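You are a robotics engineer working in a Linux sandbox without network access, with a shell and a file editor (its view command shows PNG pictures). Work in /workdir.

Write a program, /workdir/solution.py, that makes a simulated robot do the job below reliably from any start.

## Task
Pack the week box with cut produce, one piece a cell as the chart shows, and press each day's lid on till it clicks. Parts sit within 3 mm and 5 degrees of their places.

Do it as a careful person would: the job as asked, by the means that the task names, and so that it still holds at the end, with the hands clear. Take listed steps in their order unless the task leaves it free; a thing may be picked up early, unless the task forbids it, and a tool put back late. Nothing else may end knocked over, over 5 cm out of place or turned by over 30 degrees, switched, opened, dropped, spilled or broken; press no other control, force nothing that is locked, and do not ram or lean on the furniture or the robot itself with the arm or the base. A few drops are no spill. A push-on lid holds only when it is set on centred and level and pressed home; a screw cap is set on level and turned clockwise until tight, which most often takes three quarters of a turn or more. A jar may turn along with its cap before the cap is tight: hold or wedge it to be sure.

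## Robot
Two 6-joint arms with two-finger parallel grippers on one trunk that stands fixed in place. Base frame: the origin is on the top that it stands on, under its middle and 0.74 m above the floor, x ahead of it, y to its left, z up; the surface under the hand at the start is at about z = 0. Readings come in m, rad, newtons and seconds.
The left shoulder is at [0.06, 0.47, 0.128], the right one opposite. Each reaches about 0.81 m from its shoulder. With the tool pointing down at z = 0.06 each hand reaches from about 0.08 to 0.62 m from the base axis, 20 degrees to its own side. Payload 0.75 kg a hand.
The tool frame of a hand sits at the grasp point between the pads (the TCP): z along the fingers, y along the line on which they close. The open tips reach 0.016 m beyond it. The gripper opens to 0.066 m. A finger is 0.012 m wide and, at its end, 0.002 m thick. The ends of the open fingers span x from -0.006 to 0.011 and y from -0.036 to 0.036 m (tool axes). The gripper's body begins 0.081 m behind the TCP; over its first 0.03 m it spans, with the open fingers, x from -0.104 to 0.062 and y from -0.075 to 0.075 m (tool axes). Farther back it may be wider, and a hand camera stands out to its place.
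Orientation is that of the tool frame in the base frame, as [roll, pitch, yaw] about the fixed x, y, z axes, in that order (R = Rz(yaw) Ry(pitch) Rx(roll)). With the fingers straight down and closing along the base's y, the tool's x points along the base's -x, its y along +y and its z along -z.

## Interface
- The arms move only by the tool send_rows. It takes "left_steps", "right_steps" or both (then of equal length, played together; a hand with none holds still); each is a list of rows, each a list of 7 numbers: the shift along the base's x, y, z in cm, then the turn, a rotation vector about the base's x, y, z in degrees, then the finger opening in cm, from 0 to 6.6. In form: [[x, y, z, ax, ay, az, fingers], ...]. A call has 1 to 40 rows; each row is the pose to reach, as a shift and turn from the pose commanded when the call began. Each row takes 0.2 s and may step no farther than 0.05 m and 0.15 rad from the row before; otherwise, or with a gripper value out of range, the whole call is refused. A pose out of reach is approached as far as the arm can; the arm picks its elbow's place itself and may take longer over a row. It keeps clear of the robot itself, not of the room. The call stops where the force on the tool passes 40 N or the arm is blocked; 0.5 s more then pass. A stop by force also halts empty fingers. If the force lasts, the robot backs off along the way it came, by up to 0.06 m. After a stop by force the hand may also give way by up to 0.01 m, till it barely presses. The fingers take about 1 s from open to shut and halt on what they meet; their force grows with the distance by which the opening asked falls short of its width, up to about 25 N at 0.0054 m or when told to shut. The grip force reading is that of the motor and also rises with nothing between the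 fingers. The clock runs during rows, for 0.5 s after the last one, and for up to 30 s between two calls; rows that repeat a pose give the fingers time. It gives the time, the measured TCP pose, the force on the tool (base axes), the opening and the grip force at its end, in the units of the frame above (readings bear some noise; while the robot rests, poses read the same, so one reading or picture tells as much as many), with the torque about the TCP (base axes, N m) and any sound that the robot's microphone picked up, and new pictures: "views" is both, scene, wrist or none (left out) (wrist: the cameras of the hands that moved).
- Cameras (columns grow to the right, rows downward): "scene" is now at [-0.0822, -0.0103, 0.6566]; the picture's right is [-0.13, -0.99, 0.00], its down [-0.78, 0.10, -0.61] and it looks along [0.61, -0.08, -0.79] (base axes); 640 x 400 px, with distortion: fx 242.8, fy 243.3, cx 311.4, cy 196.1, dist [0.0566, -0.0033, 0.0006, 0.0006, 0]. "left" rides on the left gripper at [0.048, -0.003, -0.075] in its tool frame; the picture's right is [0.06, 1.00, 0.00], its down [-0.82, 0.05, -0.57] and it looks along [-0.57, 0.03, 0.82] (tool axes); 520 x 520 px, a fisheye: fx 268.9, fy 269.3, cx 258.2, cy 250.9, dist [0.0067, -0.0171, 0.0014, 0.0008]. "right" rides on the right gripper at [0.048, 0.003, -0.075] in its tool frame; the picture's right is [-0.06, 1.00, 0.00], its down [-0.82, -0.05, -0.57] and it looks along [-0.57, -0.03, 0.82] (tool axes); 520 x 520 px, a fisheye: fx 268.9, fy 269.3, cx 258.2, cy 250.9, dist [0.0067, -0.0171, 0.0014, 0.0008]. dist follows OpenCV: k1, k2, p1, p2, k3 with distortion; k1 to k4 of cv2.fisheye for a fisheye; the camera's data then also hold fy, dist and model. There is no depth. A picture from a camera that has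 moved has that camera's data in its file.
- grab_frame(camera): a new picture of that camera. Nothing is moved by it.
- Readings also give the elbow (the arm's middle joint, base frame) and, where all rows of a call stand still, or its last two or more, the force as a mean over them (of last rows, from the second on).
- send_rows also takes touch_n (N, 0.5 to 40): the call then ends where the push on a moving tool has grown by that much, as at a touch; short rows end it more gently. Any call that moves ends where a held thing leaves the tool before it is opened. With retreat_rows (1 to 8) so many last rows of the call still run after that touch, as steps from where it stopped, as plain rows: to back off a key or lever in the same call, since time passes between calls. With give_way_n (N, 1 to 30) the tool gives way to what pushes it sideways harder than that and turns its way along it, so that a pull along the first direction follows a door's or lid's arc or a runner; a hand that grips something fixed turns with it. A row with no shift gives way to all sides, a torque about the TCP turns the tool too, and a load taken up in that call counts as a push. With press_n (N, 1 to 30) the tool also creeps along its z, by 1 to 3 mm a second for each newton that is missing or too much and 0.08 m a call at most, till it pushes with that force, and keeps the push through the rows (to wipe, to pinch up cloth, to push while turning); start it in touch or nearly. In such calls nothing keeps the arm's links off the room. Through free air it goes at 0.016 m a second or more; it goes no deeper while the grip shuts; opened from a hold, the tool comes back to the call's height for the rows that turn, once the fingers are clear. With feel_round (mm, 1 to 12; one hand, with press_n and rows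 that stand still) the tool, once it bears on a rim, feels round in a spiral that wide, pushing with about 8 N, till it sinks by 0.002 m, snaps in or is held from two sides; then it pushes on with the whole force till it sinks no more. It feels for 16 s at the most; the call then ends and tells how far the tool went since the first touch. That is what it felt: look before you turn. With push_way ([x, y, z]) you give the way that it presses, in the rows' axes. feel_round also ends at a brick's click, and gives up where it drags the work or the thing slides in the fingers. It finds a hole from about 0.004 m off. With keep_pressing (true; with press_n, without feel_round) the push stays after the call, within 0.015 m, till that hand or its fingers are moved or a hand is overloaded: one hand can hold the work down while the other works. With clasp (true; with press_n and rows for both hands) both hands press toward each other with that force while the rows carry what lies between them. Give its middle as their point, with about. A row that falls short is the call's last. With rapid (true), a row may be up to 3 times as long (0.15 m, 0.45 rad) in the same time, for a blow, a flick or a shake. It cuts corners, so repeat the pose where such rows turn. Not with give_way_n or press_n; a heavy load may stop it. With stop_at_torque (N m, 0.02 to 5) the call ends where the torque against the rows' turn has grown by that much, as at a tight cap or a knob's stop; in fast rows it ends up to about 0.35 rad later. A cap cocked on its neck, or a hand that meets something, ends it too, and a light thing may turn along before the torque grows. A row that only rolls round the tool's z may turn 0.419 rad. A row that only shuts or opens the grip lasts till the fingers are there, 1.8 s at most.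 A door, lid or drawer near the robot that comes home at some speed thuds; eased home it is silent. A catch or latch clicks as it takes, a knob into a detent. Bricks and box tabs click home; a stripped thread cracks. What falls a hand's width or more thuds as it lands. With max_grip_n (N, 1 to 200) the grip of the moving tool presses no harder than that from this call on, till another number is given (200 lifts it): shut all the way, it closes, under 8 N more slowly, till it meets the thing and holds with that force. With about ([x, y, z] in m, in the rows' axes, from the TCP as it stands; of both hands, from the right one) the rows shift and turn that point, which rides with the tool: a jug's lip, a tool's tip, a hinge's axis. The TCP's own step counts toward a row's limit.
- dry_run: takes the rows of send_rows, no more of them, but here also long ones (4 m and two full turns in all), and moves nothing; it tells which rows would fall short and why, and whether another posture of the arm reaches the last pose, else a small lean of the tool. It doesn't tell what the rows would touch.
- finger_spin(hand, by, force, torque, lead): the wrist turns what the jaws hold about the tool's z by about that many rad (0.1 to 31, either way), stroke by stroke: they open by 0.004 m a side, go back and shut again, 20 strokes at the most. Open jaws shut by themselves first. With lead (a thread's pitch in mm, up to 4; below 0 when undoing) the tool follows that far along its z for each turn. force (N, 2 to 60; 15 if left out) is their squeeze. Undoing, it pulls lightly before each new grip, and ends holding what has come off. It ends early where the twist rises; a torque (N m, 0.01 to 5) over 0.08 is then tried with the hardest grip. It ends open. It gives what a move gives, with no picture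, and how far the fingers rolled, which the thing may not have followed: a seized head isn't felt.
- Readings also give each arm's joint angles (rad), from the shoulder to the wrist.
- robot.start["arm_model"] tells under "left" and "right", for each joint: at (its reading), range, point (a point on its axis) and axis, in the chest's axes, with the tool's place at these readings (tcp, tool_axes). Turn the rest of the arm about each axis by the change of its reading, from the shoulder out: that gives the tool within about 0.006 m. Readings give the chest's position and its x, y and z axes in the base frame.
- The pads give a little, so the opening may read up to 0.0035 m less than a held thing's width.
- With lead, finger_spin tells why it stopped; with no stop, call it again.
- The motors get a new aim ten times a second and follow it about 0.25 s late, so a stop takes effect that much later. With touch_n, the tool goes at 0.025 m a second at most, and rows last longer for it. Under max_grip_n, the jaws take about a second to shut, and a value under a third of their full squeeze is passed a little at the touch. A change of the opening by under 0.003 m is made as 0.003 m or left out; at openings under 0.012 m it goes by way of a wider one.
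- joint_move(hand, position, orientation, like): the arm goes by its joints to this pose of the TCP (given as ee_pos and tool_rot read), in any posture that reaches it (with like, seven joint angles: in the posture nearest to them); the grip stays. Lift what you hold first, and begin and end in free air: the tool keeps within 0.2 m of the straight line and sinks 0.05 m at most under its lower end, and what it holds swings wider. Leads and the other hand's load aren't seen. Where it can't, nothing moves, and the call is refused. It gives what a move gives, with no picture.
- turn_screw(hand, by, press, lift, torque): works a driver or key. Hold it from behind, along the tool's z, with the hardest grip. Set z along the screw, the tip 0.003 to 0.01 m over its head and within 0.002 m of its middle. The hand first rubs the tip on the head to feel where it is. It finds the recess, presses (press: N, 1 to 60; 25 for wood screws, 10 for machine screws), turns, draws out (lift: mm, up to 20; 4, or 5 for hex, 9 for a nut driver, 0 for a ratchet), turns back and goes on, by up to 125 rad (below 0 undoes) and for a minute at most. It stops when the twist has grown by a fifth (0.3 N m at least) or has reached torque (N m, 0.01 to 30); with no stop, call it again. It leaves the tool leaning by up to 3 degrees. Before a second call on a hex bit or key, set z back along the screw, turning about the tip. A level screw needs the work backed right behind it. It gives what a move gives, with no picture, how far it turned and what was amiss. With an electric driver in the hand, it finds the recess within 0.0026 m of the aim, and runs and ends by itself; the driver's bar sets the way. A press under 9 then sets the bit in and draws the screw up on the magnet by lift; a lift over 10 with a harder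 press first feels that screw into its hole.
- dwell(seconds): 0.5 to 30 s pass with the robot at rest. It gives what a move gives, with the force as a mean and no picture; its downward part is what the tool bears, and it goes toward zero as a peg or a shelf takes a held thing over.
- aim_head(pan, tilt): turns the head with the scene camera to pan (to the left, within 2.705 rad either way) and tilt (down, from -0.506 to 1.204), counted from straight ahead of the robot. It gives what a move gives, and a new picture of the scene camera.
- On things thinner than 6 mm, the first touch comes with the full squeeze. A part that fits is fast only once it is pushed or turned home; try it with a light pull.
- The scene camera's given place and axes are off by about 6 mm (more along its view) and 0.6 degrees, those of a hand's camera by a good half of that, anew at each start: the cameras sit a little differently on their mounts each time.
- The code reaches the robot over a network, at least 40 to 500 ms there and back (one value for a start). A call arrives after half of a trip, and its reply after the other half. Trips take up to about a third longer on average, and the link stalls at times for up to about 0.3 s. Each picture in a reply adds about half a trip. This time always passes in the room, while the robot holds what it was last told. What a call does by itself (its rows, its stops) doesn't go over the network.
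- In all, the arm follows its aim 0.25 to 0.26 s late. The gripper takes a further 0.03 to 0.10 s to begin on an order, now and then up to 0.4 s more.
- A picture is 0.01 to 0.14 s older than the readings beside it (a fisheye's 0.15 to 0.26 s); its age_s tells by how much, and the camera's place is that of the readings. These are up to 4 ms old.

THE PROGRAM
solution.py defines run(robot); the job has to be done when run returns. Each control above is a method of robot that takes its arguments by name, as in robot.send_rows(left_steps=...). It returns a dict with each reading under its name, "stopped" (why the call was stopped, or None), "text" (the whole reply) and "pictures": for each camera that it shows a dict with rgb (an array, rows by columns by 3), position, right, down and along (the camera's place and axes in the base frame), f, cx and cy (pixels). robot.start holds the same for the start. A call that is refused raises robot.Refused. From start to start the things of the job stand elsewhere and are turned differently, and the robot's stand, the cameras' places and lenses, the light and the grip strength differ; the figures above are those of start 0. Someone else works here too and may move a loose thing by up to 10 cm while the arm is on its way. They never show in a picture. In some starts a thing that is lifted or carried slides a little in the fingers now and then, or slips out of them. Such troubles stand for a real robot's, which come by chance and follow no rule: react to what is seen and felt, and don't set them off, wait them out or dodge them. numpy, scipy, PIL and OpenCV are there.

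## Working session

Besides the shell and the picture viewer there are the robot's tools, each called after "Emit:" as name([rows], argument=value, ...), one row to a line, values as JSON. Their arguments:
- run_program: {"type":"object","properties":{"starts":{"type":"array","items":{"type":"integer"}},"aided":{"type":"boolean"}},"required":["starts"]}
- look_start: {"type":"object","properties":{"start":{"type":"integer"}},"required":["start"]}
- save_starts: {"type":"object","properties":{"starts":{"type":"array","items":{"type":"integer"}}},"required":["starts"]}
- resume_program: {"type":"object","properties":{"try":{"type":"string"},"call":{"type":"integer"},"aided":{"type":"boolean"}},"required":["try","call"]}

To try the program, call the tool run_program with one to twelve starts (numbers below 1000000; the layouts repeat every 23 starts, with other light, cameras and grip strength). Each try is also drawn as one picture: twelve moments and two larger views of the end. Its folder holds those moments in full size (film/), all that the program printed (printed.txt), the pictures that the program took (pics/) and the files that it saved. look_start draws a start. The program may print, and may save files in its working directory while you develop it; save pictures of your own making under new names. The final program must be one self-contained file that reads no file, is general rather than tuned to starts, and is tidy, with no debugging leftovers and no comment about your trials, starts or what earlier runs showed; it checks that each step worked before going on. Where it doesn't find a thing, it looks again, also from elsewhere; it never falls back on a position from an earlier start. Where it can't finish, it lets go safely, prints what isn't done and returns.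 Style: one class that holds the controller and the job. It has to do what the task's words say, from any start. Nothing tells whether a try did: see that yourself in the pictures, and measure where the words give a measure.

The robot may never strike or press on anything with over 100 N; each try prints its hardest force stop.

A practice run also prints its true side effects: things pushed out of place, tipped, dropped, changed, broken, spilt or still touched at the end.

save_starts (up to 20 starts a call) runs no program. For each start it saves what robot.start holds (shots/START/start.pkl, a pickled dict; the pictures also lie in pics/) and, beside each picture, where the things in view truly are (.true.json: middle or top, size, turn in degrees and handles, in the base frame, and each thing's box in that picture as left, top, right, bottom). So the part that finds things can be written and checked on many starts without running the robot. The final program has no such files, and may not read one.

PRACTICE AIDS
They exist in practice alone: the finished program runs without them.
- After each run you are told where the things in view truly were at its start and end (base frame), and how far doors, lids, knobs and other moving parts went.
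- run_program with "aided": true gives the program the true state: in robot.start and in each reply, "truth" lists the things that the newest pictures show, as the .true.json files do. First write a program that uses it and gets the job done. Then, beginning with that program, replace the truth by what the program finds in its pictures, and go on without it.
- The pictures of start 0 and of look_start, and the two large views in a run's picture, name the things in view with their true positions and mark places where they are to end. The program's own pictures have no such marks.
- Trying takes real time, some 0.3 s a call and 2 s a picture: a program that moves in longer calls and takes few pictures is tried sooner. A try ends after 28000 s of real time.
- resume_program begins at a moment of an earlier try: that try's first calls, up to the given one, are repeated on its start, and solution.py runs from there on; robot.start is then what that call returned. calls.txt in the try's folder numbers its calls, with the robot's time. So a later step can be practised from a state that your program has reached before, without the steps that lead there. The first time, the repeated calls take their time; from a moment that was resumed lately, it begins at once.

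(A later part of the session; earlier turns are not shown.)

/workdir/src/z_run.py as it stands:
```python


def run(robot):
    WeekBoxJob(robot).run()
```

Emit:
run_program(starts=[1,2,3,4,5,14], aided=true)

```text
start 1: the program ran to its end; ended at 1373 s after 573 calls; force stops 0; side effects: none; picture: runs/016_start1/film.png
truly, at the start (base frame, m): week box middle [0.323, -0.142, 0.03], turned -97.0 degrees; kale floret middle [0.472, 0.252, 0.023], turned -85.0 degrees; cucumber round middle [0.407, 0.252, 0.024], turned -69.0 degrees; apple wedge middle [0.215, 0.252, 0.018], turned -68.0 degrees; carrot stub middle [0.344, 0.25, 0.019], turned -89.0 degrees; apple wedge middle [0.215, 0.179, 0.018], turned -108.0 degrees; pineapple cube middle [0.281, 0.249, 0.025], turned -89.0 degrees; pineapple cube middle [0.281, 0.178, 0.025], turned -66.0 degrees; kale floret middle [0.473, 0.181, 0.023], turned -91.0 degrees; cucumber round middle [0.409, 0.18, 0.024], turned -103.0 degrees; apple wedge middle [0.218, 0.107, 0.018], turned -109.0 degrees; carrot stub middle [0.343, 0.18, 0.019], turned -111.0 degrees; kale floret middle [0.472, 0.107, 0.023], turned -108.0 degrees; cucumber round middle [0.407, 0.108, 0.024], turned -70.0 degrees; pineapple cube middle [0.278, 0.11, 0.025], turned -105.0 degrees; carrot stub middle [0.344, 0.109, 0.019], turned -70.0 degrees
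truly, at the end (base frame, m): week box middle [0.323, -0.142, 0.03], turned -97.0 degrees; cucumber round middle [0.38, -0.281, 0.024], turned -148.0 degrees; carrot stub middle [0.257, -0.266, 0.019], turned -98.0 degrees; pineapple cube middle [0.394, -0.154, 0.025], turned 168.0 degrees; cucumber round middle [0.272, -0.14, 0.024], turned -120.0 degrees; kale floret middle [0.413, -0.024, 0.023], turned -60.0 degrees; pineapple cube middle [0.283, -0.071, 0.025], turned 173.0 degrees; carrot stub middle [0.404, -0.086, 0.019], turned -98.0 degrees; monday lid middle [0.351, -0.013, 0.069], turned -97.0 degrees; tuesday lid middle [0.343, -0.078, 0.069], turned -97.0 degrees; wednesday lid middle [0.334, -0.144, 0.069], turned -97.0 degrees; thursday lid middle [0.325, -0.209, 0.069], turned 83.0 degrees; friday lid middle [0.317, -0.275, 0.069], turned -97.0 degrees; wheat tier middle [0.304, 0.421, 0.021], turned -70.0 degrees; siphon cap middle [0.43, 0.375, 0.013], turned 90.0 degrees; shallow foil pan middle [0.35, 0.179, 0.011], turned -89.0 degrees
The box is packed and all its lids are on.
15 5 1372.6 574

start 2: the program ran to its end; ended at 1075 s after 487 calls; force stops 0; side effects: none; picture: runs/016_start2/film.png
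truly, at the start (base frame, m): week box middle [0.248, -0.162, 0.03], turned -86.0 degrees; kale floret middle [0.486, 0.228, 0.023], turned -86.0 degrees; cucumber round middle [0.421, 0.23, 0.024], turned -70.0 degrees; apple wedge middle [0.229, 0.235, 0.018], turned -69.0 degrees; carrot stub middle [0.357, 0.229, 0.019], turned -91.0 degrees; apple wedge middle [0.227, 0.161, 0.018], turned -109.0 degrees; pineapple cube middle [0.295, 0.23, 0.025], turned -91.0 degrees; pineapple cube middle [0.293, 0.159, 0.025], turned -67.0 degrees; kale floret middle [0.485, 0.157, 0.023], turned -92.0 degrees; cucumber round middle [0.421, 0.158, 0.024], turned -105.0 degrees; apple wedge middle [0.228, 0.09, 0.018], turned -110.0 degrees; carrot stub middle [0.355, 0.159, 0.019], turned -112.0 degrees; kale floret middle [0.482, 0.083, 0.023], turned -109.0 degrees; cucumber round middle [0.417, 0.086, 0.024], turned -71.0 degrees; pineapple cube middle [0.289, 0.091, 0.025], turned -106.0 degrees; carrot stub middle [0.355, 0.089, 0.019], turned -71.0 degrees
truly, at the end (base frame, m): week box middle [0.248, -0.162, 0.03], turned -86.0 degrees; kale floret middle [0.204, -0.231, 0.023], turned -141.0 degrees; cucumber round middle [0.331, -0.288, 0.024], turned -148.0 degrees; apple wedge middle [0.326, -0.221, 0.018], turned -132.0 degrees; carrot stub middle [0.208, -0.296, 0.019], turned -86.0 degrees; apple wedge middle [0.258, -0.095, 0.018], turned 130.0 degrees; pineapple cube middle [0.269, -0.295, 0.025], turned 87.0 degrees; pineapple cube middle [0.32, -0.156, 0.025], turned 180.0 degrees; kale floret middle [0.259, -0.159, 0.023], turned -141.0 degrees; cucumber round middle [0.198, -0.165, 0.024], turned 159.0 degrees; apple wedge middle [0.194, -0.026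, 0.018], turned -54.0 degrees; carrot stub middle [0.265, -0.223, 0.019], turned -86.0 degrees; kale floret middle [0.311, -0.034, 0.023], turned -51.0 degrees; pineapple cube middle [0.194, -0.099, 0.025], turned -178.0 degrees; carrot stub middle [0.314, -0.094, 0.019], turned -85.0 degrees; monday lid middle [0.249, -0.03, 0.069], turned 94.0 degrees
Setback: stopped in row 9 (left hand): the held thing left the tool.
Setback: the fingers didn't get down round the handle of Tuesday's lid.
Setback: a move of the right hand was refused: row 1 steps farther than a row can; nothing moved.
Setback: a move of the right hand was refused: row 1 steps farther than a row can; nothing moved.
Setback: a move of the right hand was refused: row 1 steps farther than a row can; nothing moved.
Setback: a move of the right hand was refused: row 1 steps farther than a row can; nothing moved.
Setback: a move of the right hand was refused: row 1 steps farther than a row can; nothing moved.
Setback: a move of the right hand was refused: row 1 steps farther than a row can; nothing moved.
Giving up: a move of the right hand was refused: row 1 steps farther than a row can; nothing moved.
The hands aren't parked: a move of the right hand was refused: row 1 steps farther than a row can; nothing moved.
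Not done: Tuesday's lid, Wednesday's lid, Thursday's lid, Friday's lid.
15 1 1073.7 481

start 3: the program ran to its end; ended at 1156 s after 573 calls; force stops 0; side effects: none; picture: runs/016_start3/film.png
truly, at the start (base frame, m): week box middle [0.329, -0.162, 0.03], turned -89.0 degrees; kale floret middle [0.5, 0.261, 0.023], turned -84.0 degrees; cucumber round middle [0.435, 0.26, 0.024], turned -67.0 degrees; apple wedge middle [0.243, 0.256, 0.018], turned -66.0 degrees; carrot stub middle [0.372, 0.256, 0.019], turned -88.0 degrees; apple wedge middle [0.245, 0.183, 0.018], turned -107.0 degrees; pineapple cube middle [0.309, 0.254, 0.025], turned -88.0 degrees; pineapple cube middle [0.31, 0.183, 0.025], turned -65.0 degrees; kale floret middle [0.502, 0.19, 0.023], turned -90.0 degrees; cucumber round middle [0.438, 0.188, 0.024], turned -102.0 degrees; apple wedge middle [0.249, 0.111, 0.018], turned -107.0 degrees; carrot stub middle [0.373, 0.186, 0.019], turned -110.0 degrees; kale floret middle [0.503, 0.116, 0.023], turned -106.0 degrees; cucumber round middle [0.438, 0.115, 0.024], turned -69.0 degrees; pineapple cube middle [0.309, 0.115, 0.025], turned -104.0 degrees; carrot stub middle [0.375, 0.116, 0.019], turned -69.0 degrees
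truly, at the end (base frame, m): week box middle [0.259, -0.152, 0.03], turned -90.0 degrees; kale floret middle [0.21, -0.218, 0.023], turned -147.0 degrees; cucumber round middle [0.329, -0.285, 0.024], turned -179.0 degrees; apple wedge middle [0.335, -0.214, 0.018], turned -141.0 degrees; carrot stub middle [0.208, -0.283, 0.019], turned -92.0 degrees; pineapple cube middle [0.334, -0.154, 0.025], turned 176.0 degrees; cucumber round middle [0.211, -0.151, 0.024], turned -148.0 degrees; kale floret middle [0.336, -0.024, 0.023], turned -56.0 degrees; pineapple cube middle [0.21, -0.086, 0.025], turned 179.0 degrees; carrot stub middle [0.327, -0.091, 0.019], turned -90.0 degrees; monday lid middle [0.27, -0.02, 0.069], turned -90.0 degrees; tuesday lid middle [0.27, -0.086, 0.069], turned -90.0 degrees; wednesday lid middle [0.27, -0.152, 0.069], turned 90.0 degrees; thursday lid middle [0.27, -0.218, 0.069], turned -90.0 degrees; friday lid middle [0.27, -0.284, 0.069], turned -90.0 degrees; wheat tier middle [0.304, 0.421, 0.021], turned -70.0 degrees
The box is packed and all its lids are on.
15 5 1156.2 574

start 4: the program ran to its end; ended at 1276 s after 584 calls; force stops 0; side effects: none; picture: runs/016_start4/film.png
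truly, at the start (base frame, m): week box middle [0.284, -0.165, 0.03], turned -93.0 degrees; kale floret middle [0.495, 0.252, 0.023], turned -82.0 degrees; cucumber round middle [0.43, 0.25, 0.024], turned -66.0 degrees; apple wedge middle [0.238, 0.24, 0.018], turned -65.0 degrees; carrot stub middle [0.367, 0.244, 0.019], turned -87.0 degrees; apple wedge middle [0.242, 0.166, 0.018], turned -105.0 degrees; pineapple cube middle [0.304, 0.24, 0.025], turned -86.0 degrees; pineapple cube middle [0.307, 0.169, 0.025], turned -63.0 degrees; kale floret middle [0.499, 0.181, 0.023], turned -88.0 degrees; cucumber round middle [0.435, 0.177, 0.024], turned -100.0 degrees; apple wedge middle [0.248, 0.095, 0.018], turned -106.0 degrees; carrot stub middle [0.37, 0.174, 0.019], turned -108.0 degrees; kale floret middle [0.502, 0.108, 0.023], turned -105.0 degrees; cucumber round middle [0.437, 0.105, 0.024], turned -67.0 degrees; pineapple cube middle [0.309, 0.1, 0.025], turned -102.0 degrees; carrot stub middle [0.374, 0.103, 0.019], turned -67.0 degrees
truly, at the end (base frame, m): week box middle [0.283, -0.166, 0.03], turned -93.0 degrees; kale floret middle [0.231, -0.229, 0.023], turned -147.0 degrees; cucumber round middle [0.346, -0.298, 0.024], turned -141.0 degrees; apple wedge middle [0.354, -0.231, 0.018], turned -145.0 degrees; carrot stub middle [0.225, -0.296, 0.019], turned -93.0 degrees; pineapple cube middle [0.357, -0.168, 0.025], turned 172.0 degrees; cucumber round middle [0.235, -0.163, 0.024], turned -166.0 degrees; apple wedge middle [0.242, -0.028, 0.029], turned -44.0 degrees; kale floret middle [0.363, -0.038, 0.023], turned -57.0 degrees; pineapple cube middle [0.234, -0.099, 0.025], turned -178.0 degrees; carrot stub middle [0.358, -0.103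, 0.019], turned -93.0 degrees; monday lid middle [0.301, -0.035, 0.069], turned -93.0 degrees; tuesday lid middle [0.298, -0.1, 0.069], turned 87.0 degrees; wednesday lid middle [0.294, -0.166, 0.069], turned -93.0 degrees; thursday lid middle [0.291, -0.232, 0.069], turned -93.0 degrees; friday lid middle [0.288, -0.298, 0.069], turned -93.0 degrees
Setback: Friday's lid isn't where it was.
The box is packed and all its lids are on.
15 5 1275.7 585

start 5: the program ran to its end; ended at 1284 s after 634 calls; force stops 0; side effects: none; picture: runs/016_start5/film.png
truly, at the start (base frame, m): week box middle [0.264, -0.164, 0.03], turned -88.0 degrees; kale floret middle [0.48, 0.261, 0.023], turned -81.0 degrees; cucumber round middle [0.414, 0.258, 0.024], turned -65.0 degrees; apple wedge middle [0.223, 0.245, 0.018], turned -64.0 degrees; carrot stub middle [0.351, 0.251, 0.019], turned -86.0 degrees; apple wedge middle [0.228, 0.172, 0.018], turned -104.0 degrees; pineapple cube middle [0.289, 0.246, 0.025], turned -86.0 degrees; pineapple cube middle [0.293, 0.175, 0.025], turned -62.0 degrees; kale floret middle [0.484, 0.19, 0.023], turned -87.0 degrees; cucumber round middle [0.421, 0.185, 0.024], turned -99.0 degrees; apple wedge middle [0.235, 0.1, 0.018], turned -105.0 degrees; carrot stub middle [0.356, 0.181, 0.019], turned -107.0 degrees; kale floret middle [0.489, 0.117, 0.023], turned -104.0 degrees; cucumber round middle [0.424, 0.113, 0.024], turned -66.0 degrees; pineapple cube middle [0.295, 0.107, 0.025], turned -101.0 degrees; carrot stub middle [0.361, 0.11, 0.019], turned -66.0 degrees
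truly, at the end (base frame, m): week box middle [0.264, -0.164, 0.03], turned -88.0 degrees; kale floret middle [0.204, -0.228, 0.021], turned -125.0 degrees; cucumber round middle [0.338, -0.294, 0.024], turned -84.0 degrees; apple wedge middle [0.339, -0.226, 0.018], turned -135.0 degrees; carrot stub middle [0.217, -0.298, 0.019], turned -88.0 degrees; pineapple cube middle [0.336, -0.162, 0.025], turned 177.0 degrees; cucumber round middle [0.213, -0.163, 0.024], turned 111.0 degrees; apple wedge middle [0.211, -0.024, 0.018], turned 3.0 degrees; kale floret middle [0.334, -0.03, 0.023], turned -47.0 degrees; pineapple cube middle [0.21, -0.103, 0.025], turned -175.0 degrees; carrot stub middle [0.333, -0.099, 0.019], turned -87.0 degrees; monday lid middle [0.271, -0.031, 0.069], turned -88.0 degrees; tuesday lid middle [0.273, -0.097, 0.069], turned 92.0 degrees; wednesday lid middle [0.275, -0.163, 0.069], turned -88.0 degrees; thursday lid middle [0.277, -0.229, 0.069], turned -88.0 degrees; friday lid middle [0.279, -0.295, 0.069], turned -88.0 degrees
Setback: stopped in row 8 (left hand): the held thing left the tool.
Setback: the kale isn't where it was.
Setback: stopped in row 9 (left hand): the held thing left the tool.
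The box is packed and all its lids are on.
15 5 1283.7 635

start 14: the program ran to its end; ended at 1232 s after 599 calls; force stops 0; side effects: none; picture: runs/016_start14/film.png
truly, at the start (base frame, m): week box middle [0.292, -0.148, 0.03], turned -81.0 degrees; kale floret middle [0.484, 0.261, 0.023], turned -82.0 degrees; cucumber round middle [0.419, 0.258, 0.024], turned -66.0 degrees; apple wedge middle [0.227, 0.248, 0.018], turned -65.0 degrees; carrot stub middle [0.356, 0.252, 0.019], turned -87.0 degrees; apple wedge middle [0.231, 0.175, 0.018], turned -105.0 degrees; pineapple cube middle [0.293, 0.249, 0.025], turned -86.0 degrees; pineapple cube middle [0.296, 0.177, 0.025], turned -63.0 degrees; kale floret middle [0.488, 0.19, 0.023], turned -88.0 degrees; cucumber round middle [0.424, 0.186, 0.024], turned -100.0 degrees; apple wedge middle [0.237, 0.103, 0.018], turned -106.0 degrees; carrot stub middle [0.359, 0.182, 0.019], turned -108.0 degrees; kale floret middle [0.491, 0.116, 0.023], turned -105.0 degrees; cucumber round middle [0.426, 0.113, 0.024], turned -67.0 degrees; pineapple cube middle [0.298, 0.109, 0.025], turned -102.0 degrees; carrot stub middle [0.363, 0.112, 0.019], turned -67.0 degrees
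truly, at the end (base frame, m): week box middle [0.291, -0.15, 0.03], turned -81.0 degrees; cucumber round middle [0.387, -0.265, 0.024], turned -113.0 degrees; carrot stub middle [0.261, -0.288, 0.019], turned -171.0 degrees; pineapple cube middle [0.361, -0.14, 0.025], turned 96.0 degrees; cucumber round middle [0.242, -0.157, 0.024], turned -146.0 degrees; kale floret middle [0.342, -0.011, 0.023], turned -86.0 degrees; pineapple cube middle [0.233, -0.091, 0.025], turned -172.0 degrees; carrot stub middle [0.352, -0.078, 0.019], turned -80.0 degrees; monday lid middle [0.281, -0.018, 0.069], turned -81.0 degrees; tuesday lid middle [0.291, -0.083, 0.069], turned 99.0 degrees; wednesday lid middle [0.302, -0.148, 0.069], turned -81.0 degrees; thursday lid middle [0.312, -0.213, 0.069], turned -81.0 degrees; friday lid middle [0.323, -0.278, 0.069], turned -81.0 degrees; wheat tier middle [0.304, 0.421, 0.021], turned -70.0 degrees; siphon cap middle [0.43, 0.375, 0.013], turned 90.0 degrees; drip dish middle [0.304, 0.6, 0.02], turned -90.0 degrees
The box is packed and all its lids are on.
15 5 1231.5 600
```

```bash
cd /workdir && ls && wc -l src/*.py && cat build.py && ls runs 2>/dev/null | tail -20
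```

```text
base_explore.py
build.py
cam.py
dbg.py
ds.py
e1.py
e2.py
e3.py
e4.py
e5.py
e6.py
e7.py
e8.py
ed.py
fit0.py
kin.py
lg.py
mont.py
pics
res1.pkl
rp.py
runs
shots
solution.py
src
start0
t1.py
t10.py
t11.py
t12.py
t13.py
t14.py
t15.py
t16.py
t17.py
t18.py
t19.py
t2.py
t20.py
t21.py
t22.py
t23.py
t24.py
t24b.py
t25.py
t26.py
t26b.py
t27.py
t28.py
t29.py
t3.py
t30.py
t31.py
t32.py
t33.py
t34.py
t35.py
t4.py
t40.py
t41.py
t42.py
t43.py
t44.py
t45.py
t46.py
t47.py
t48.py
t49.py
t5.py
t50.py
t6.py
t7.py
t8.py
t9.py
v
  402 src/a_head.py
   38 src/b_consts.py
  177 src/b_pieces.py
  134 src/b_things.py
  256 src/c_robot.py
   44 src/d_box.py
  160 src/e_look.py
  122 src/f_plan.py
  146 src/g_pack.py
  194 src/h_lids.py
    4 src/z_run.py
 1677 total
import sys,glob
parts=sorted(glob.glob('src/[a-y]_*.py'))
text=''.join(open(p).read() for p in parts)
if len(sys.argv)>1: text+=open('dbg.py').read()+open(sys.argv[1]).read()
else: text+=open('src/z_run.py').read()
open('solution.py','w').write(text)
compile(text,'solution.py','exec')
010_start2
010_start9
011_start1
011_start2
011_start3
011_start4
011_start5
011_start6
012_start3
013_start3
014_start3
014_start9
015_start14
015_start3
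016_start1
016_start14
016_start2
016_start3
016_start4
016_start5
```

```bash
cd /workdir && cat src/a_head.py src/b_consts.py
```

```text
"""Packs the week box as its chart shows and presses each day's lid on.

The arms' readings are some millimetres and degrees off, so the program calibrates both arms and
hand cameras against the box, and goes on doing so with each picture. Every thing is looked at from
nearby just before it is taken. Neither arm spans both the whole tray and the whole box: where no
one hand can do a transfer, the piece is set down on a free spot of the tray for the other hand.

Units are m and rad. A pose is a 4 x 4 matrix in the base frame. A hand's pose is that of the point
between its fingertips, with the tool's axes.
"""
from itertools import product
from types import SimpleNamespace

import cv2
import numpy as np
from scipy.linalg import block_diag
from scipy.optimize import linear_sum_assignment
from scipy.spatial.transform import Rotation

rad = np.radians

# The robot.
HANDS = ("left", "right")
JOINTS = [0, 1, 3, 4, 5, 6]                         # the six of the seven readings that move
FINGERTIP = np.array([0.003, 0.0, 0.016])           # in the tool frame
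FULL_OPENING = 0.066
SERVO_BIAS = rad([0.1, -0.4, 0.35, -0.15, -1.1, 0.4])       # command less reading, before learning
SERVO_SLACK = rad([0.1, 0.65, 0.45, 0.15, 0.15, 0.15])      # half the band in which a joint sticks
SHOULDER_SAG = rad(-2.6)                            # per m of reach
ARM_DOUBT = np.r_[rad([2, 1.5, 1.5, 4, 3, 3]), rad([0.35] * 3), 0.003, 0.003, 0.005]
ARM_DRIFT = np.r_[rad([0.02, 0.03, 0.03, 0.04, 0.05, 0.04]), np.zeros(6)]
PICTURE_DOUBT = np.r_[rad([0.1] * 3), [0.0004] * 3]

# The box. Its frame lies under the middle of the cells, x to the back and y towards Monday.
DAYS = ("Monday", "Tuesday", "Wednesday", "Thursday", "Friday")
DAY_HUES = (0, 28, 125, 212, 278)                   # degrees: labels, lids and chart columns
ROWS = ("front", "middle", "back")
DAY_PITCH, ROW_PITCH, CELL_HALF = 0.066, 0.061, 0.029
BOX_OUTLINE = (-0.1167, 0.0947, -0.1658, 0.1658)
BOX_LABEL = (-0.1142, -0.0967, -0.0251, 0.0251)
BOX_TOP, DIVIDER_TOP, CELL_FLOOR = 0.060, 0.053, 0.003
BOX_DOUBT, BOX_DRIFT = np.array([0.02, 0.02, 0.06]), np.array([0.0002, 0.0002, 0.001])

# A lid. Its frame lies under the middle of its plug, x along it.
LID_OUTLINE = (-0.0944, 0.0944, -0.0323, 0.0323)
LID_WINDOW = (0.0357, 0.066, -0.0212, 0.0212)
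LID_PLUG, LID_PLATE = 0.0054, 0.0074
HANDLE_WIDTH = 0.012


class Setback(Exception):
    """A step went wrong, and may be tried again."""


class GiveUp(Exception):
    """The job can't go on."""


# ---------------------------------------------------------------- geometry

def pose(rotation=np.eye(3), position=(0, 0, 0)):
    result = np.eye(4)
    result[:3, :3], result[:3, 3] = rotation, position
    return result


def turn(vector):
    return cv2.Rodrigues(np.array(vector, float))[0]


def twist(six):
    """The pose with this rotation vector and shift."""
    return pose(turn(six[:3]), six[3:6])


def flat(x, y, yaw, z=0.0):
    return pose(turn([0, 0, yaw]), [x, y, z])


def shifted(frame, x=0.0, y=0.0, z=0.0):
    return pose(frame[:3, :3], frame[:3, 3] + [x, y, z])


def apply(frame, points):
    return np.asarray(points) @ frame[:3, :3].T + frame[:3, 3]


def inverse(frame):
    return pose(frame[:3, :3].T, -frame[:3, :3].T @ frame[:3, 3])


def difference(a, b):
    """The turn and shift, in base axes, that take pose b to pose a."""
    return np.r_[Rotation.from_matrix(a[:3, :3] @ b[:3, :3].T).as_rotvec(), a[:3, 3] - b[:3, 3]]


def yaw_of(frame):
    return np.arctan2(frame[1, 0], frame[0, 0])


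def wrap(angle, period=2 * np.pi):
    return (angle + period / 2) % period - period / 2


def orthonormal(columns):
    u, _, vt = np.linalg.svd(np.array(columns, float).T)
    return u @ vt


def updated(state, doubt, own, values, covariance):
    """A state and its covariance, given the new values and covariance of a part of it."""
    prior = doubt[np.ix_(own, own)]
    gain = doubt[:, own] @ np.linalg.inv(prior)
    return state + gain @ (values - state[own]), doubt - gain @ (prior - covariance) @ gain.T


def hand_pose(position, heading, tilt=0.0):
    """Fingers down, closing across the heading, their tips leaning towards it by tilt."""
    return pose(turn([0, 0, heading]) @ turn([0, -tilt, 0]) @ np.diag([-1.0, 1.0, -1.0]), position)


def drawn_back(frame, z):
    """A hand's pose drawn back along its fingers to this height."""
    return frame @ pose(position=[0, 0, (z - frame[2, 3]) / frame[2, 2]])


def at_height(frame, z):
    return shifted(frame, z=z - frame[2, 3])


def forward(arm, angles):
    """The hand's pose at these joint angles, and its Jacobian."""
    frame, axes, points = np.eye(4), [], []
    for axis, point, angle in zip(arm.axes, arm.points, angles - arm.zero):
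        axes.append(frame[:3, :3] @ axis)
        points.append(apply(frame, point))
        rotation = turn(axis * angle)
        frame = frame @ pose(rotation, point - rotation @ point)
    frame = frame @ arm.home
    return frame, np.hstack([axes, np.cross(axes, frame[:3, 3] - np.array(points))]).T


def backward(arm, goal, seed):
    """The joint angles near seed that give this pose, or None."""
    angles = np.array(seed, float)
    for _ in range(40):
        frame, jacobian = forward(arm, angles)
        error = difference(goal, frame)
        if np.abs(error).max() < 1e-5:
            return angles
        step = np.linalg.solve(jacobian.T @ jacobian + 1e-6 * np.eye(6), jacobian.T @ error)
        angles += step / max(1.0, np.abs(step).max() / 0.4)
    return None


# ---------------------------------------------------------------- pictures

def make_view(picture, frame=None):
    """A picture with its lens, its camera's pose and a mask of the pixels that show the room."""
    if frame is None:
        frame = pose(orthonormal([picture[k] for k in ("right", "down", "along")]), picture["position"])
    view = SimpleNamespace(
        rgb=np.ascontiguousarray(picture["rgb"]), frame=frame, dist=np.array(picture["dist"]),
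        focal=np.array([picture["f"], picture["fy"]]), centre=np.array([picture["cx"], picture["cy"]]),
        fisheye=picture["model"] == "fisheye")
    view.log = cv2.GaussianBlur(np.log(view.rgb.astype(np.float32) + 40), (0, 0), 0.7)
    view.chroma = 1.5 * (view.log - view.log.mean(2, keepdims=True))
    view.mask = np.zeros(view.rgb.shape[:2], np.float32)
    view.mask[3:-3, 3:-3] = 1
    if view.fisheye:
        rows, columns = np.indices(view.mask.shape)
        view.mask *= np.hypot(columns - view.centre[0], rows - view.centre[1]) < view.focal[0]
    view.lens_mask = view.mask.copy()
    return view


def lens(view, points):
    """The pixels of points given in the camera's frame."""
    k = view.dist
    if view.fisheye:
        radius = np.hypot(points[..., 0], points[..., 1]) + 1e-12
        angle = np.minimum(np.arctan2(radius, points[..., 2]), 1.6)
        a2 = angle * angle
        bent = angle * (1 + a2 * (k[0] + a2 * (k[1] + a2 * (k[2] + a2 * k[3]))))
        return points[..., :2] * (bent / radius)[..., None] * view.focal + view.centre
    x, y = (np.clip(points[..., i] / np.maximum(points[..., 2], 1e-3), -2, 2) for i in (0, 1))
    r2 = x * x + y * y
    gain = 1 + r2 * (k[0] + r2 * (k[1] + r2 * k[4]))
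    bent = np.stack([x * gain + 2 * k[2] * x * y + k[3] * (r2 + 2 * x * x),
                     y * gain + k[2] * (r2 + 2 * y * y) + 2 * k[3] * x * y], -1)
    return bent * view.focal + view.centre


def project(view, points):
    return lens(view, apply(inverse(view.frame), points))


def sample(image, pixels):
    """The image's values at an array of pixels; zero outside it."""
    grid = pixels.astype(np.float32).reshape(len(pixels), -1, 2)
    return cv2.remap(image, grid, None, cv2.INTER_LINEAR).reshape(pixels.shape[:-1] + image.shape[2:])


def plane_points(bounds, step, z=0.0):
    x, y = np.meshgrid(np.arange(bounds[0], bounds[1] + step / 2, step),
                       np.arange(bounds[2], bounds[3] + step / 2, step), indexing="ij")
    return np.stack([x, y, np.full_like(x, z)], -1)


def hide(view, points):
    """Masks what lies behind the hull of these points, given in the camera's frame."""
    hull = cv2.convexHull(np.int32(lens(view, points).reshape(-1, 2)))
    cv2.fillConvexPoly(view.mask, hull, 0)
    cv2.polylines(view.mask, [hull], True, 0, 5)


def hue_and_saturation(rgb):
    hsv = cv2.cvtColor(np.float32(rgb).reshape(len(rgb), -1, 3) / 255, cv2.COLOR_RGB2HSV).reshape(rgb.shape)
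    return hsv[..., 0], hsv[..., 1]


def day_colours(rgb):
    """How much each pixel looks like each day's colour, from 0 to 1."""
    hue, saturation = hue_and_saturation(rgb)
    return [np.exp(-0.5 * (wrap(hue - own, 360) / width) ** 2) * np.clip((saturation - 0.1) / 0.3, 0, 1)
            for own, width in zip(DAY_HUES, (12, 12, 25, 20, 25))]


def scan(view, images, templates, bounds, step, frames, reach):
    """Slides templates, drawn over bounds, along the xy plane of each frame by up to reach.

    Gives the best score and the pose at which it was met."""
    area = np.array(bounds) + np.array([-1, 1, -1, 1]) * np.ceil(np.repeat(reach, 2) / step) * step
    points, best = plane_points(area, step), (-np.inf, None)
    images = [np.float32(image * view.mask) for image in images]
    for frame in frames:
        pixels = project(view, apply(frame, points))
        scores = sum(cv2.matchTemplate(sample(image, pixels), np.float32(template), cv2.TM_CCORR)
                     for image, template in zip(images, templates))
        if scores.max() > best[0]:
            i, j = np.unravel_index(scores.argmax(), scores.shape)
            best = scores.max(), frame @ flat(area[0] - bounds[0] + i * step, area[2] - bounds[2] + j * step, 0)
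    return best


def inside(points, bounds, margin=0.0):
    return ((points[..., 0] > bounds[0] - margin) & (points[..., 0] < bounds[1] + margin)
            & (points[..., 1] > bounds[2] - margin) & (points[..., 1] < bounds[3] + margin))


def balanced(plus, minus):
    """A template that gives the mean over one region less that over another."""
    return plus / plus.sum() - minus / minus.sum()


# ---------------------------------------------------------------- edge models
# An edge model is an array [point, (place, direction along the edge, towards its darker side), xyz].

def edge(start, end, darker, step=0.004):
    start, end = np.array(start, float), np.array(end, float)
    length = np.linalg.norm(end - start)
    return np.array([[place, (end - start) / length, darker]
                     for place in np.linspace(start, end, max(2, int(length / step) + 1))])


def rectangle(bounds, z, outward, corner, y=0.0, step=0.004):
    x0, x1, y0, y1 = np.array(bounds) + [0, 0, y, y]
    return np.concatenate([
        edge((x0, y0 + corner, z), (x0, y1 - corner, z), (-outward, 0, 0), step),
        edge((x1, y0 + corner, z), (x1, y1 - corner, z), (outward, 0, 0), step),
        edge((x0 + corner, y0, z), (x1 - corner, y0, z), (0, -outward, 0), step),
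        edge((x0 + corner, y1, z), (x1 - corner, y1, z), (0, outward, 0), step)])


def day_y(day):
    return (2 - day) * DAY_PITCH


def box_edges(closed):
    outline = rectangle(BOX_OUTLINE, BOX_TOP, 1, 0.006)
    for day in closed:
        outline = outline[~inside(outline[:, 0] - [0, day_y(day), 0], LID_OUTLINE, 0.004)]
    parts = [outline] + [rectangle(BOX_LABEL, BOX_TOP, -1, 0.002, day_y(day), 0.003) for day in range(len(DAYS))]
    for y in (day_y(day) for day in range(len(DAYS)) if day not in closed):
        parts.append(rectangle((-0.09, 0.09, -CELL_HALF, CELL_HALF), BOX_TOP, -1, 0.005, y))
        for middle in (-ROW_PITCH / 2, ROW_PITCH / 2):
            for side in (-1, 1):
                x = middle + side * 0.00155
                parts.append(edge((x, y - 0.02, DIVIDER_TOP), (x, y + 0.02, DIVIDER_TOP), (side, 0, 0)))
    return np.concatenate(parts)


def lid_edges(y=0.0, z=0.0):
    window = rectangle(LID_WINDOW, LID_PLATE + z, 1, 0.004, y, 0.003)
    return np.concatenate([rectangle(LID_OUTLINE, LID_PLATE + z, -1, 0.006, y), window, window * [-1, 1, 1]])


def finger_lines(opening, side, z):
    """A finger's two outlines in the hand's camera, at z behind its tip, in the hand's frame."""
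    z = np.asarray(z, float)
    return (np.stack([-0.0041 - 0.367 * z, side * (opening / 2 - 0.0001 + 0.103 * z), -z], -1),
            np.stack([0.0057 + 0.198 * z, side * (opening / 2 + 0.002 + 0.44 * z), -z], -1))


def finger_edges(opening):
    parts = []
    for side in (-1, 1):
        far, near = finger_lines(opening, side, [0.004, 0.041, 0.056])
        tip = side * opening / 2
        parts += [edge(far[0], far[2], (1, 0, 0), 0.0025), edge(near[0], near[1], (-1, 0, 0), 0.0025),
                  edge((-0.0025, tip, 0.0002), (0.0035, tip, 0.0002), (0, 0, -1), 0.0008)]
    return np.concatenate(parts)


def seek_edges(view, image, mask, model, frame, span):
    """Seeks a model's edges across their expected places; frame is the model's pose in the camera.

    In a grey image an edge must darken the model's way, in a colour image it may be any change.
    Gives, per point, the offset in pixels, the edge's strength, whether it is in view, and how the
    offset changes with a twist of the model in its own frame."""
    places = model[:, 0]
    pixels = lens(view, apply(frame, places))
    slopes = np.stack([lens(view, apply(frame, places + 1e-5 * axis)) - pixels for axis in np.eye(3)], -1) / 1e-5
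    along, darker = (np.einsum("nij,nj->ni", slopes, model[:, k]) for k in (1, 2))
    across = np.stack([along[:, 1], -along[:, 0]], 1) / (np.linalg.norm(along, axis=1, keepdims=True) + 1e-9)
    across *= np.where((across * darker).sum(1) < 0, -1, 1)[:, None]
    steps = np.arange(-np.ceil(2.5 * span) - 1, np.ceil(2.5 * span) + 1.1, 0.5)
    line = pixels[:, None] + steps[None, :, None] * across[:, None]
    profile = sample(image, line)
    change = profile[:, :-2] - profile[:, 2:]
    if change.ndim == 3:
        change = np.sqrt((change ** 2).mean(2))
    steps, shown = steps[2:-2], sample(mask, line)[:, 2:-2] > 0.99
    before, here, after = change[:, :-2], change[:, 1:-1], change[:, 2:]
    peak = (here >= before) & (here > after) & shown
    best = np.argmax(peak * np.minimum(here, 0.2) * np.exp(-0.5 * (steps / span) ** 2), axis=1)
    a, b, c, found = (array[np.arange(len(best)), best] for array in (before, here, after, peak))
    offsets = steps[best] + 0.5 * np.clip(0.5 * (a - c) / np.minimum(a - 2 * b + c, -1e-6), -1, 1)
    in_view = shown[:, len(steps) // 2]
    gradient = np.einsum("ni,nij->nj", across, slopes)
    return (offsets, found * in_view * np.clip((b - 0.015) / 0.06, 0, 1), in_view,
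            np.hstack([np.cross(places, gradient), gradient]))


def align(view, parts, place, mean, covariance, spans, guess=None):
    """Fits parameters, with this prior, so that the parts' edges lie on those of the picture.

    parts are (image, mask, edge model); place(parameters) gives their poses in the camera. Bright
    things bloom, so each part's edges may also lie off by a common amount. Gives the parameters,
    their covariance, and for each part how many points lie on an edge and how many are in view."""
    count, blooms = len(mean), np.eye(len(parts))
    values = np.r_[mean if guess is None else guess, np.zeros(len(parts))]
    mean, prior = np.r_[mean, np.zeros(len(parts))], block_diag(np.linalg.inv(covariance), blooms / 0.5 ** 2)
    for span in spans:
        frames = place(values[:count])
        nudged = [place(values[:count] + 1e-6 * unit) for unit in np.eye(count)]
        found = []
        for k, (part, frame) in enumerate(zip(parts, frames)):
            offsets, strength, in_view, slopes = seek_edges(view, *part, frame, span)
            changes = np.array([inverse(frame) @ other[k] for other in nudged])
            chain = changes[:, [2, 0, 1, 0, 1, 2], [1, 2, 0, 3, 3, 3]].T / 1e-6
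            owner = np.full(len(offsets), k)
            found.append((offsets - values[count + k], strength, in_view, np.hstack([slopes @ chain, blooms[owner]]), owner))
        offsets, strength, in_view, jacobian, owner = map(np.concatenate, zip(*found))
        step = np.zeros(len(values))
        for softness in (0.9, 0.8, 0.7, 0.6, 0.5, 0.5):
            weights = strength / (1 + ((offsets - jacobian @ step) / (span * softness)) ** 2) ** 2
            weights = weights / max(1.0, span / 2) ** 2
            information = jacobian.T @ (jacobian * weights[:, None]) + prior
            step = np.linalg.solve(information, jacobian.T @ (weights * offsets) - prior @ (values - mean))
        values += step
    on_edge = strength * (np.abs(offsets - jacobian @ step) < 1.2)
    support = [(on_edge[owner == k].sum(), in_view[owner == k].sum()) for k in range(len(parts))]
    return values[:count], np.linalg.inv(information)[:count, :count], support


def agreement(view, part, frame):
    """How well a part at this pose in the camera explains the picture's edges."""
    offsets, strength, in_view, _ = seek_edges(view, *part, frame, 2)
    return (strength * (np.abs(offsets) < 2)).sum() - 0.3 * in_view.sum()


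def scan_for_box(view, around, reach, yaws, closed=()):
    """The box's rough pose, by its white top, darker cells and coloured labels."""
    step = 0.003
    bounds = np.array(BOX_OUTLINE) + [-0.009, 0.009, -0.009, 0.009]
    points = plane_points(bounds, step)
    columns = [inside(points - [0, day_y(day), 0], (-0.09, 0.09, -CELL_HALF, CELL_HALF)) for day in range(len(DAYS))]
    labels = [inside(points - [0, day_y(day), 0], BOX_LABEL) for day in range(len(DAYS))]
    for day in closed:
        on_lid = points - [0, day_y(day), 0]
        labels[day] |= inside(on_lid, LID_OUTLINE) & ~inside(np.abs(on_lid), LID_WINDOW)
    top = inside(points, BOX_OUTLINE) & ~np.any(columns + labels, axis=0)
    beside = (cv2.dilate(np.uint8(top), np.ones((5, 5))) > 0) & ~top
    white = view.log.min(2)
    contrast = np.clip((white - cv2.GaussianBlur(white, (0, 0), 8)) / 0.15, -1, 1)
    templates = [balanced(top, beside)] + [(0.5 if day in closed else 0.15) * balanced(label, ~label if day in closed else top)
                                           for day, label in enumerate(labels)]
    frames = [around @ flat(0, 0, yaw, BOX_TOP) for yaw in yaws]
    score, frame = scan(view, [contrast] + day_colours(view.rgb), templates, bounds, step, frames, reach)
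    return score, shifted(frame, z=-BOX_TOP)


CALIBRATION_POSES = {   # x, y, z, heading, tilt in the box's frame
    "right": [(0, 0, 0.22, 0, 10), (0, 0.03, 0.14, -60, 0), (0, -0.08, 0.12, 0, 0), (0.03, 0, 0.15, 50, -5),
              (0, 0.02, 0.20, 90, 15), (-0.04, 0.11, 0.11, 90, 10)],
    "left": [(0, 0.15, 0.20, -90, 25), (0, 0.16, 0.12, -90, 10), (-0.04, 0.15, 0.15, -30, 5),
             (-0.04, 0.14, 0.13, -130, 10), (0, 0.22, 0.11, -90, 25)]}

# The produce: the hues (degrees) and the saturations at which each kind's colour begins, is full, fades
# and ends, the brightnesses at which it begins and is full, and how likely it is to wash out to white.
PRODUCE_COLOURS = {"apple": ((-15, 3, 26, 42), (0.1, 0.28, 0.76, 0.95), (0, 110), 0.45),
                   "carrot": ((13, 20, 30, 39), (0.18, 0.42, 1, 2), (40, 150), 0.2),
                   "cucumber": ((30, 42, 100, 125), (0.03, 0.1, 0.36, 0.55), (50, 170), 0.85),
                   "kale": ((45, 75, 135, 175), (0.0, 0.1, 1, 2), (0, 8), 0.0),
                   "pineapple": ((28, 35, 48, 58), (0.2, 0.4, 1, 2), (30, 130), 0.25),
                   "apple flesh": ((5, 22, 48, 58), (0.12, 0.28, 0.75, 0.95), (10, 120), 0.5)}
COLOURS = list(PRODUCE_COLOURS)
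KINDS = COLOURS[:5]
DIRECTIONS, BORDER = 12, 120        # of the feature maps
TRAY_FLOOR = 0.004
TRAY_OUTLINE, TRAY_FLAT, TRAY_RIM = (-0.176, 0.176, -0.127, 0.127), (-0.156, 0.156, -0.107, 0.107), 0.02

# The chart. Its frame lies at the middle of the card's foot, x up the card and y towards Monday.
CHART_LEAN = rad(28)
CHART_COLUMNS = 0.126 - 0.0715 * np.arange(len(DAYS))
CHART_HEADING = (0.019, 0.051, -0.034, 0.034)
CHART_ROWS = np.array([0.0865, 0.158, 0.230])

PARKING = {"left": (0.24, 0.38, 0.23), "right": (0.24, -0.42, 0.23)}
TRAVEL_HEIGHT = 0.10                # of empty fingertips
CARRY_HEIGHT = BOX_TOP + 0.018      # of a carried piece's underside
TILTS = rad([0, 6, 12, 18, 24, -10])
PRODUCE_GRIP, LID_GRIP = 15, 25      # newtons
TABLE, TERRAIN_STEP = (0.0, 0.8, -0.7, 0.6), 0.002
RELAY_COST = 6
LID_OPENING = 0.03
LID_CARRY = 0.097                   # the height of a carried lid's underside
LID_PUSH = 30                       # newtons
LID_NUDGES = ((0, 0), (0, 0), (0.002, 0), (-0.002, 0), (0, 0.002), (0, -0.002))
```

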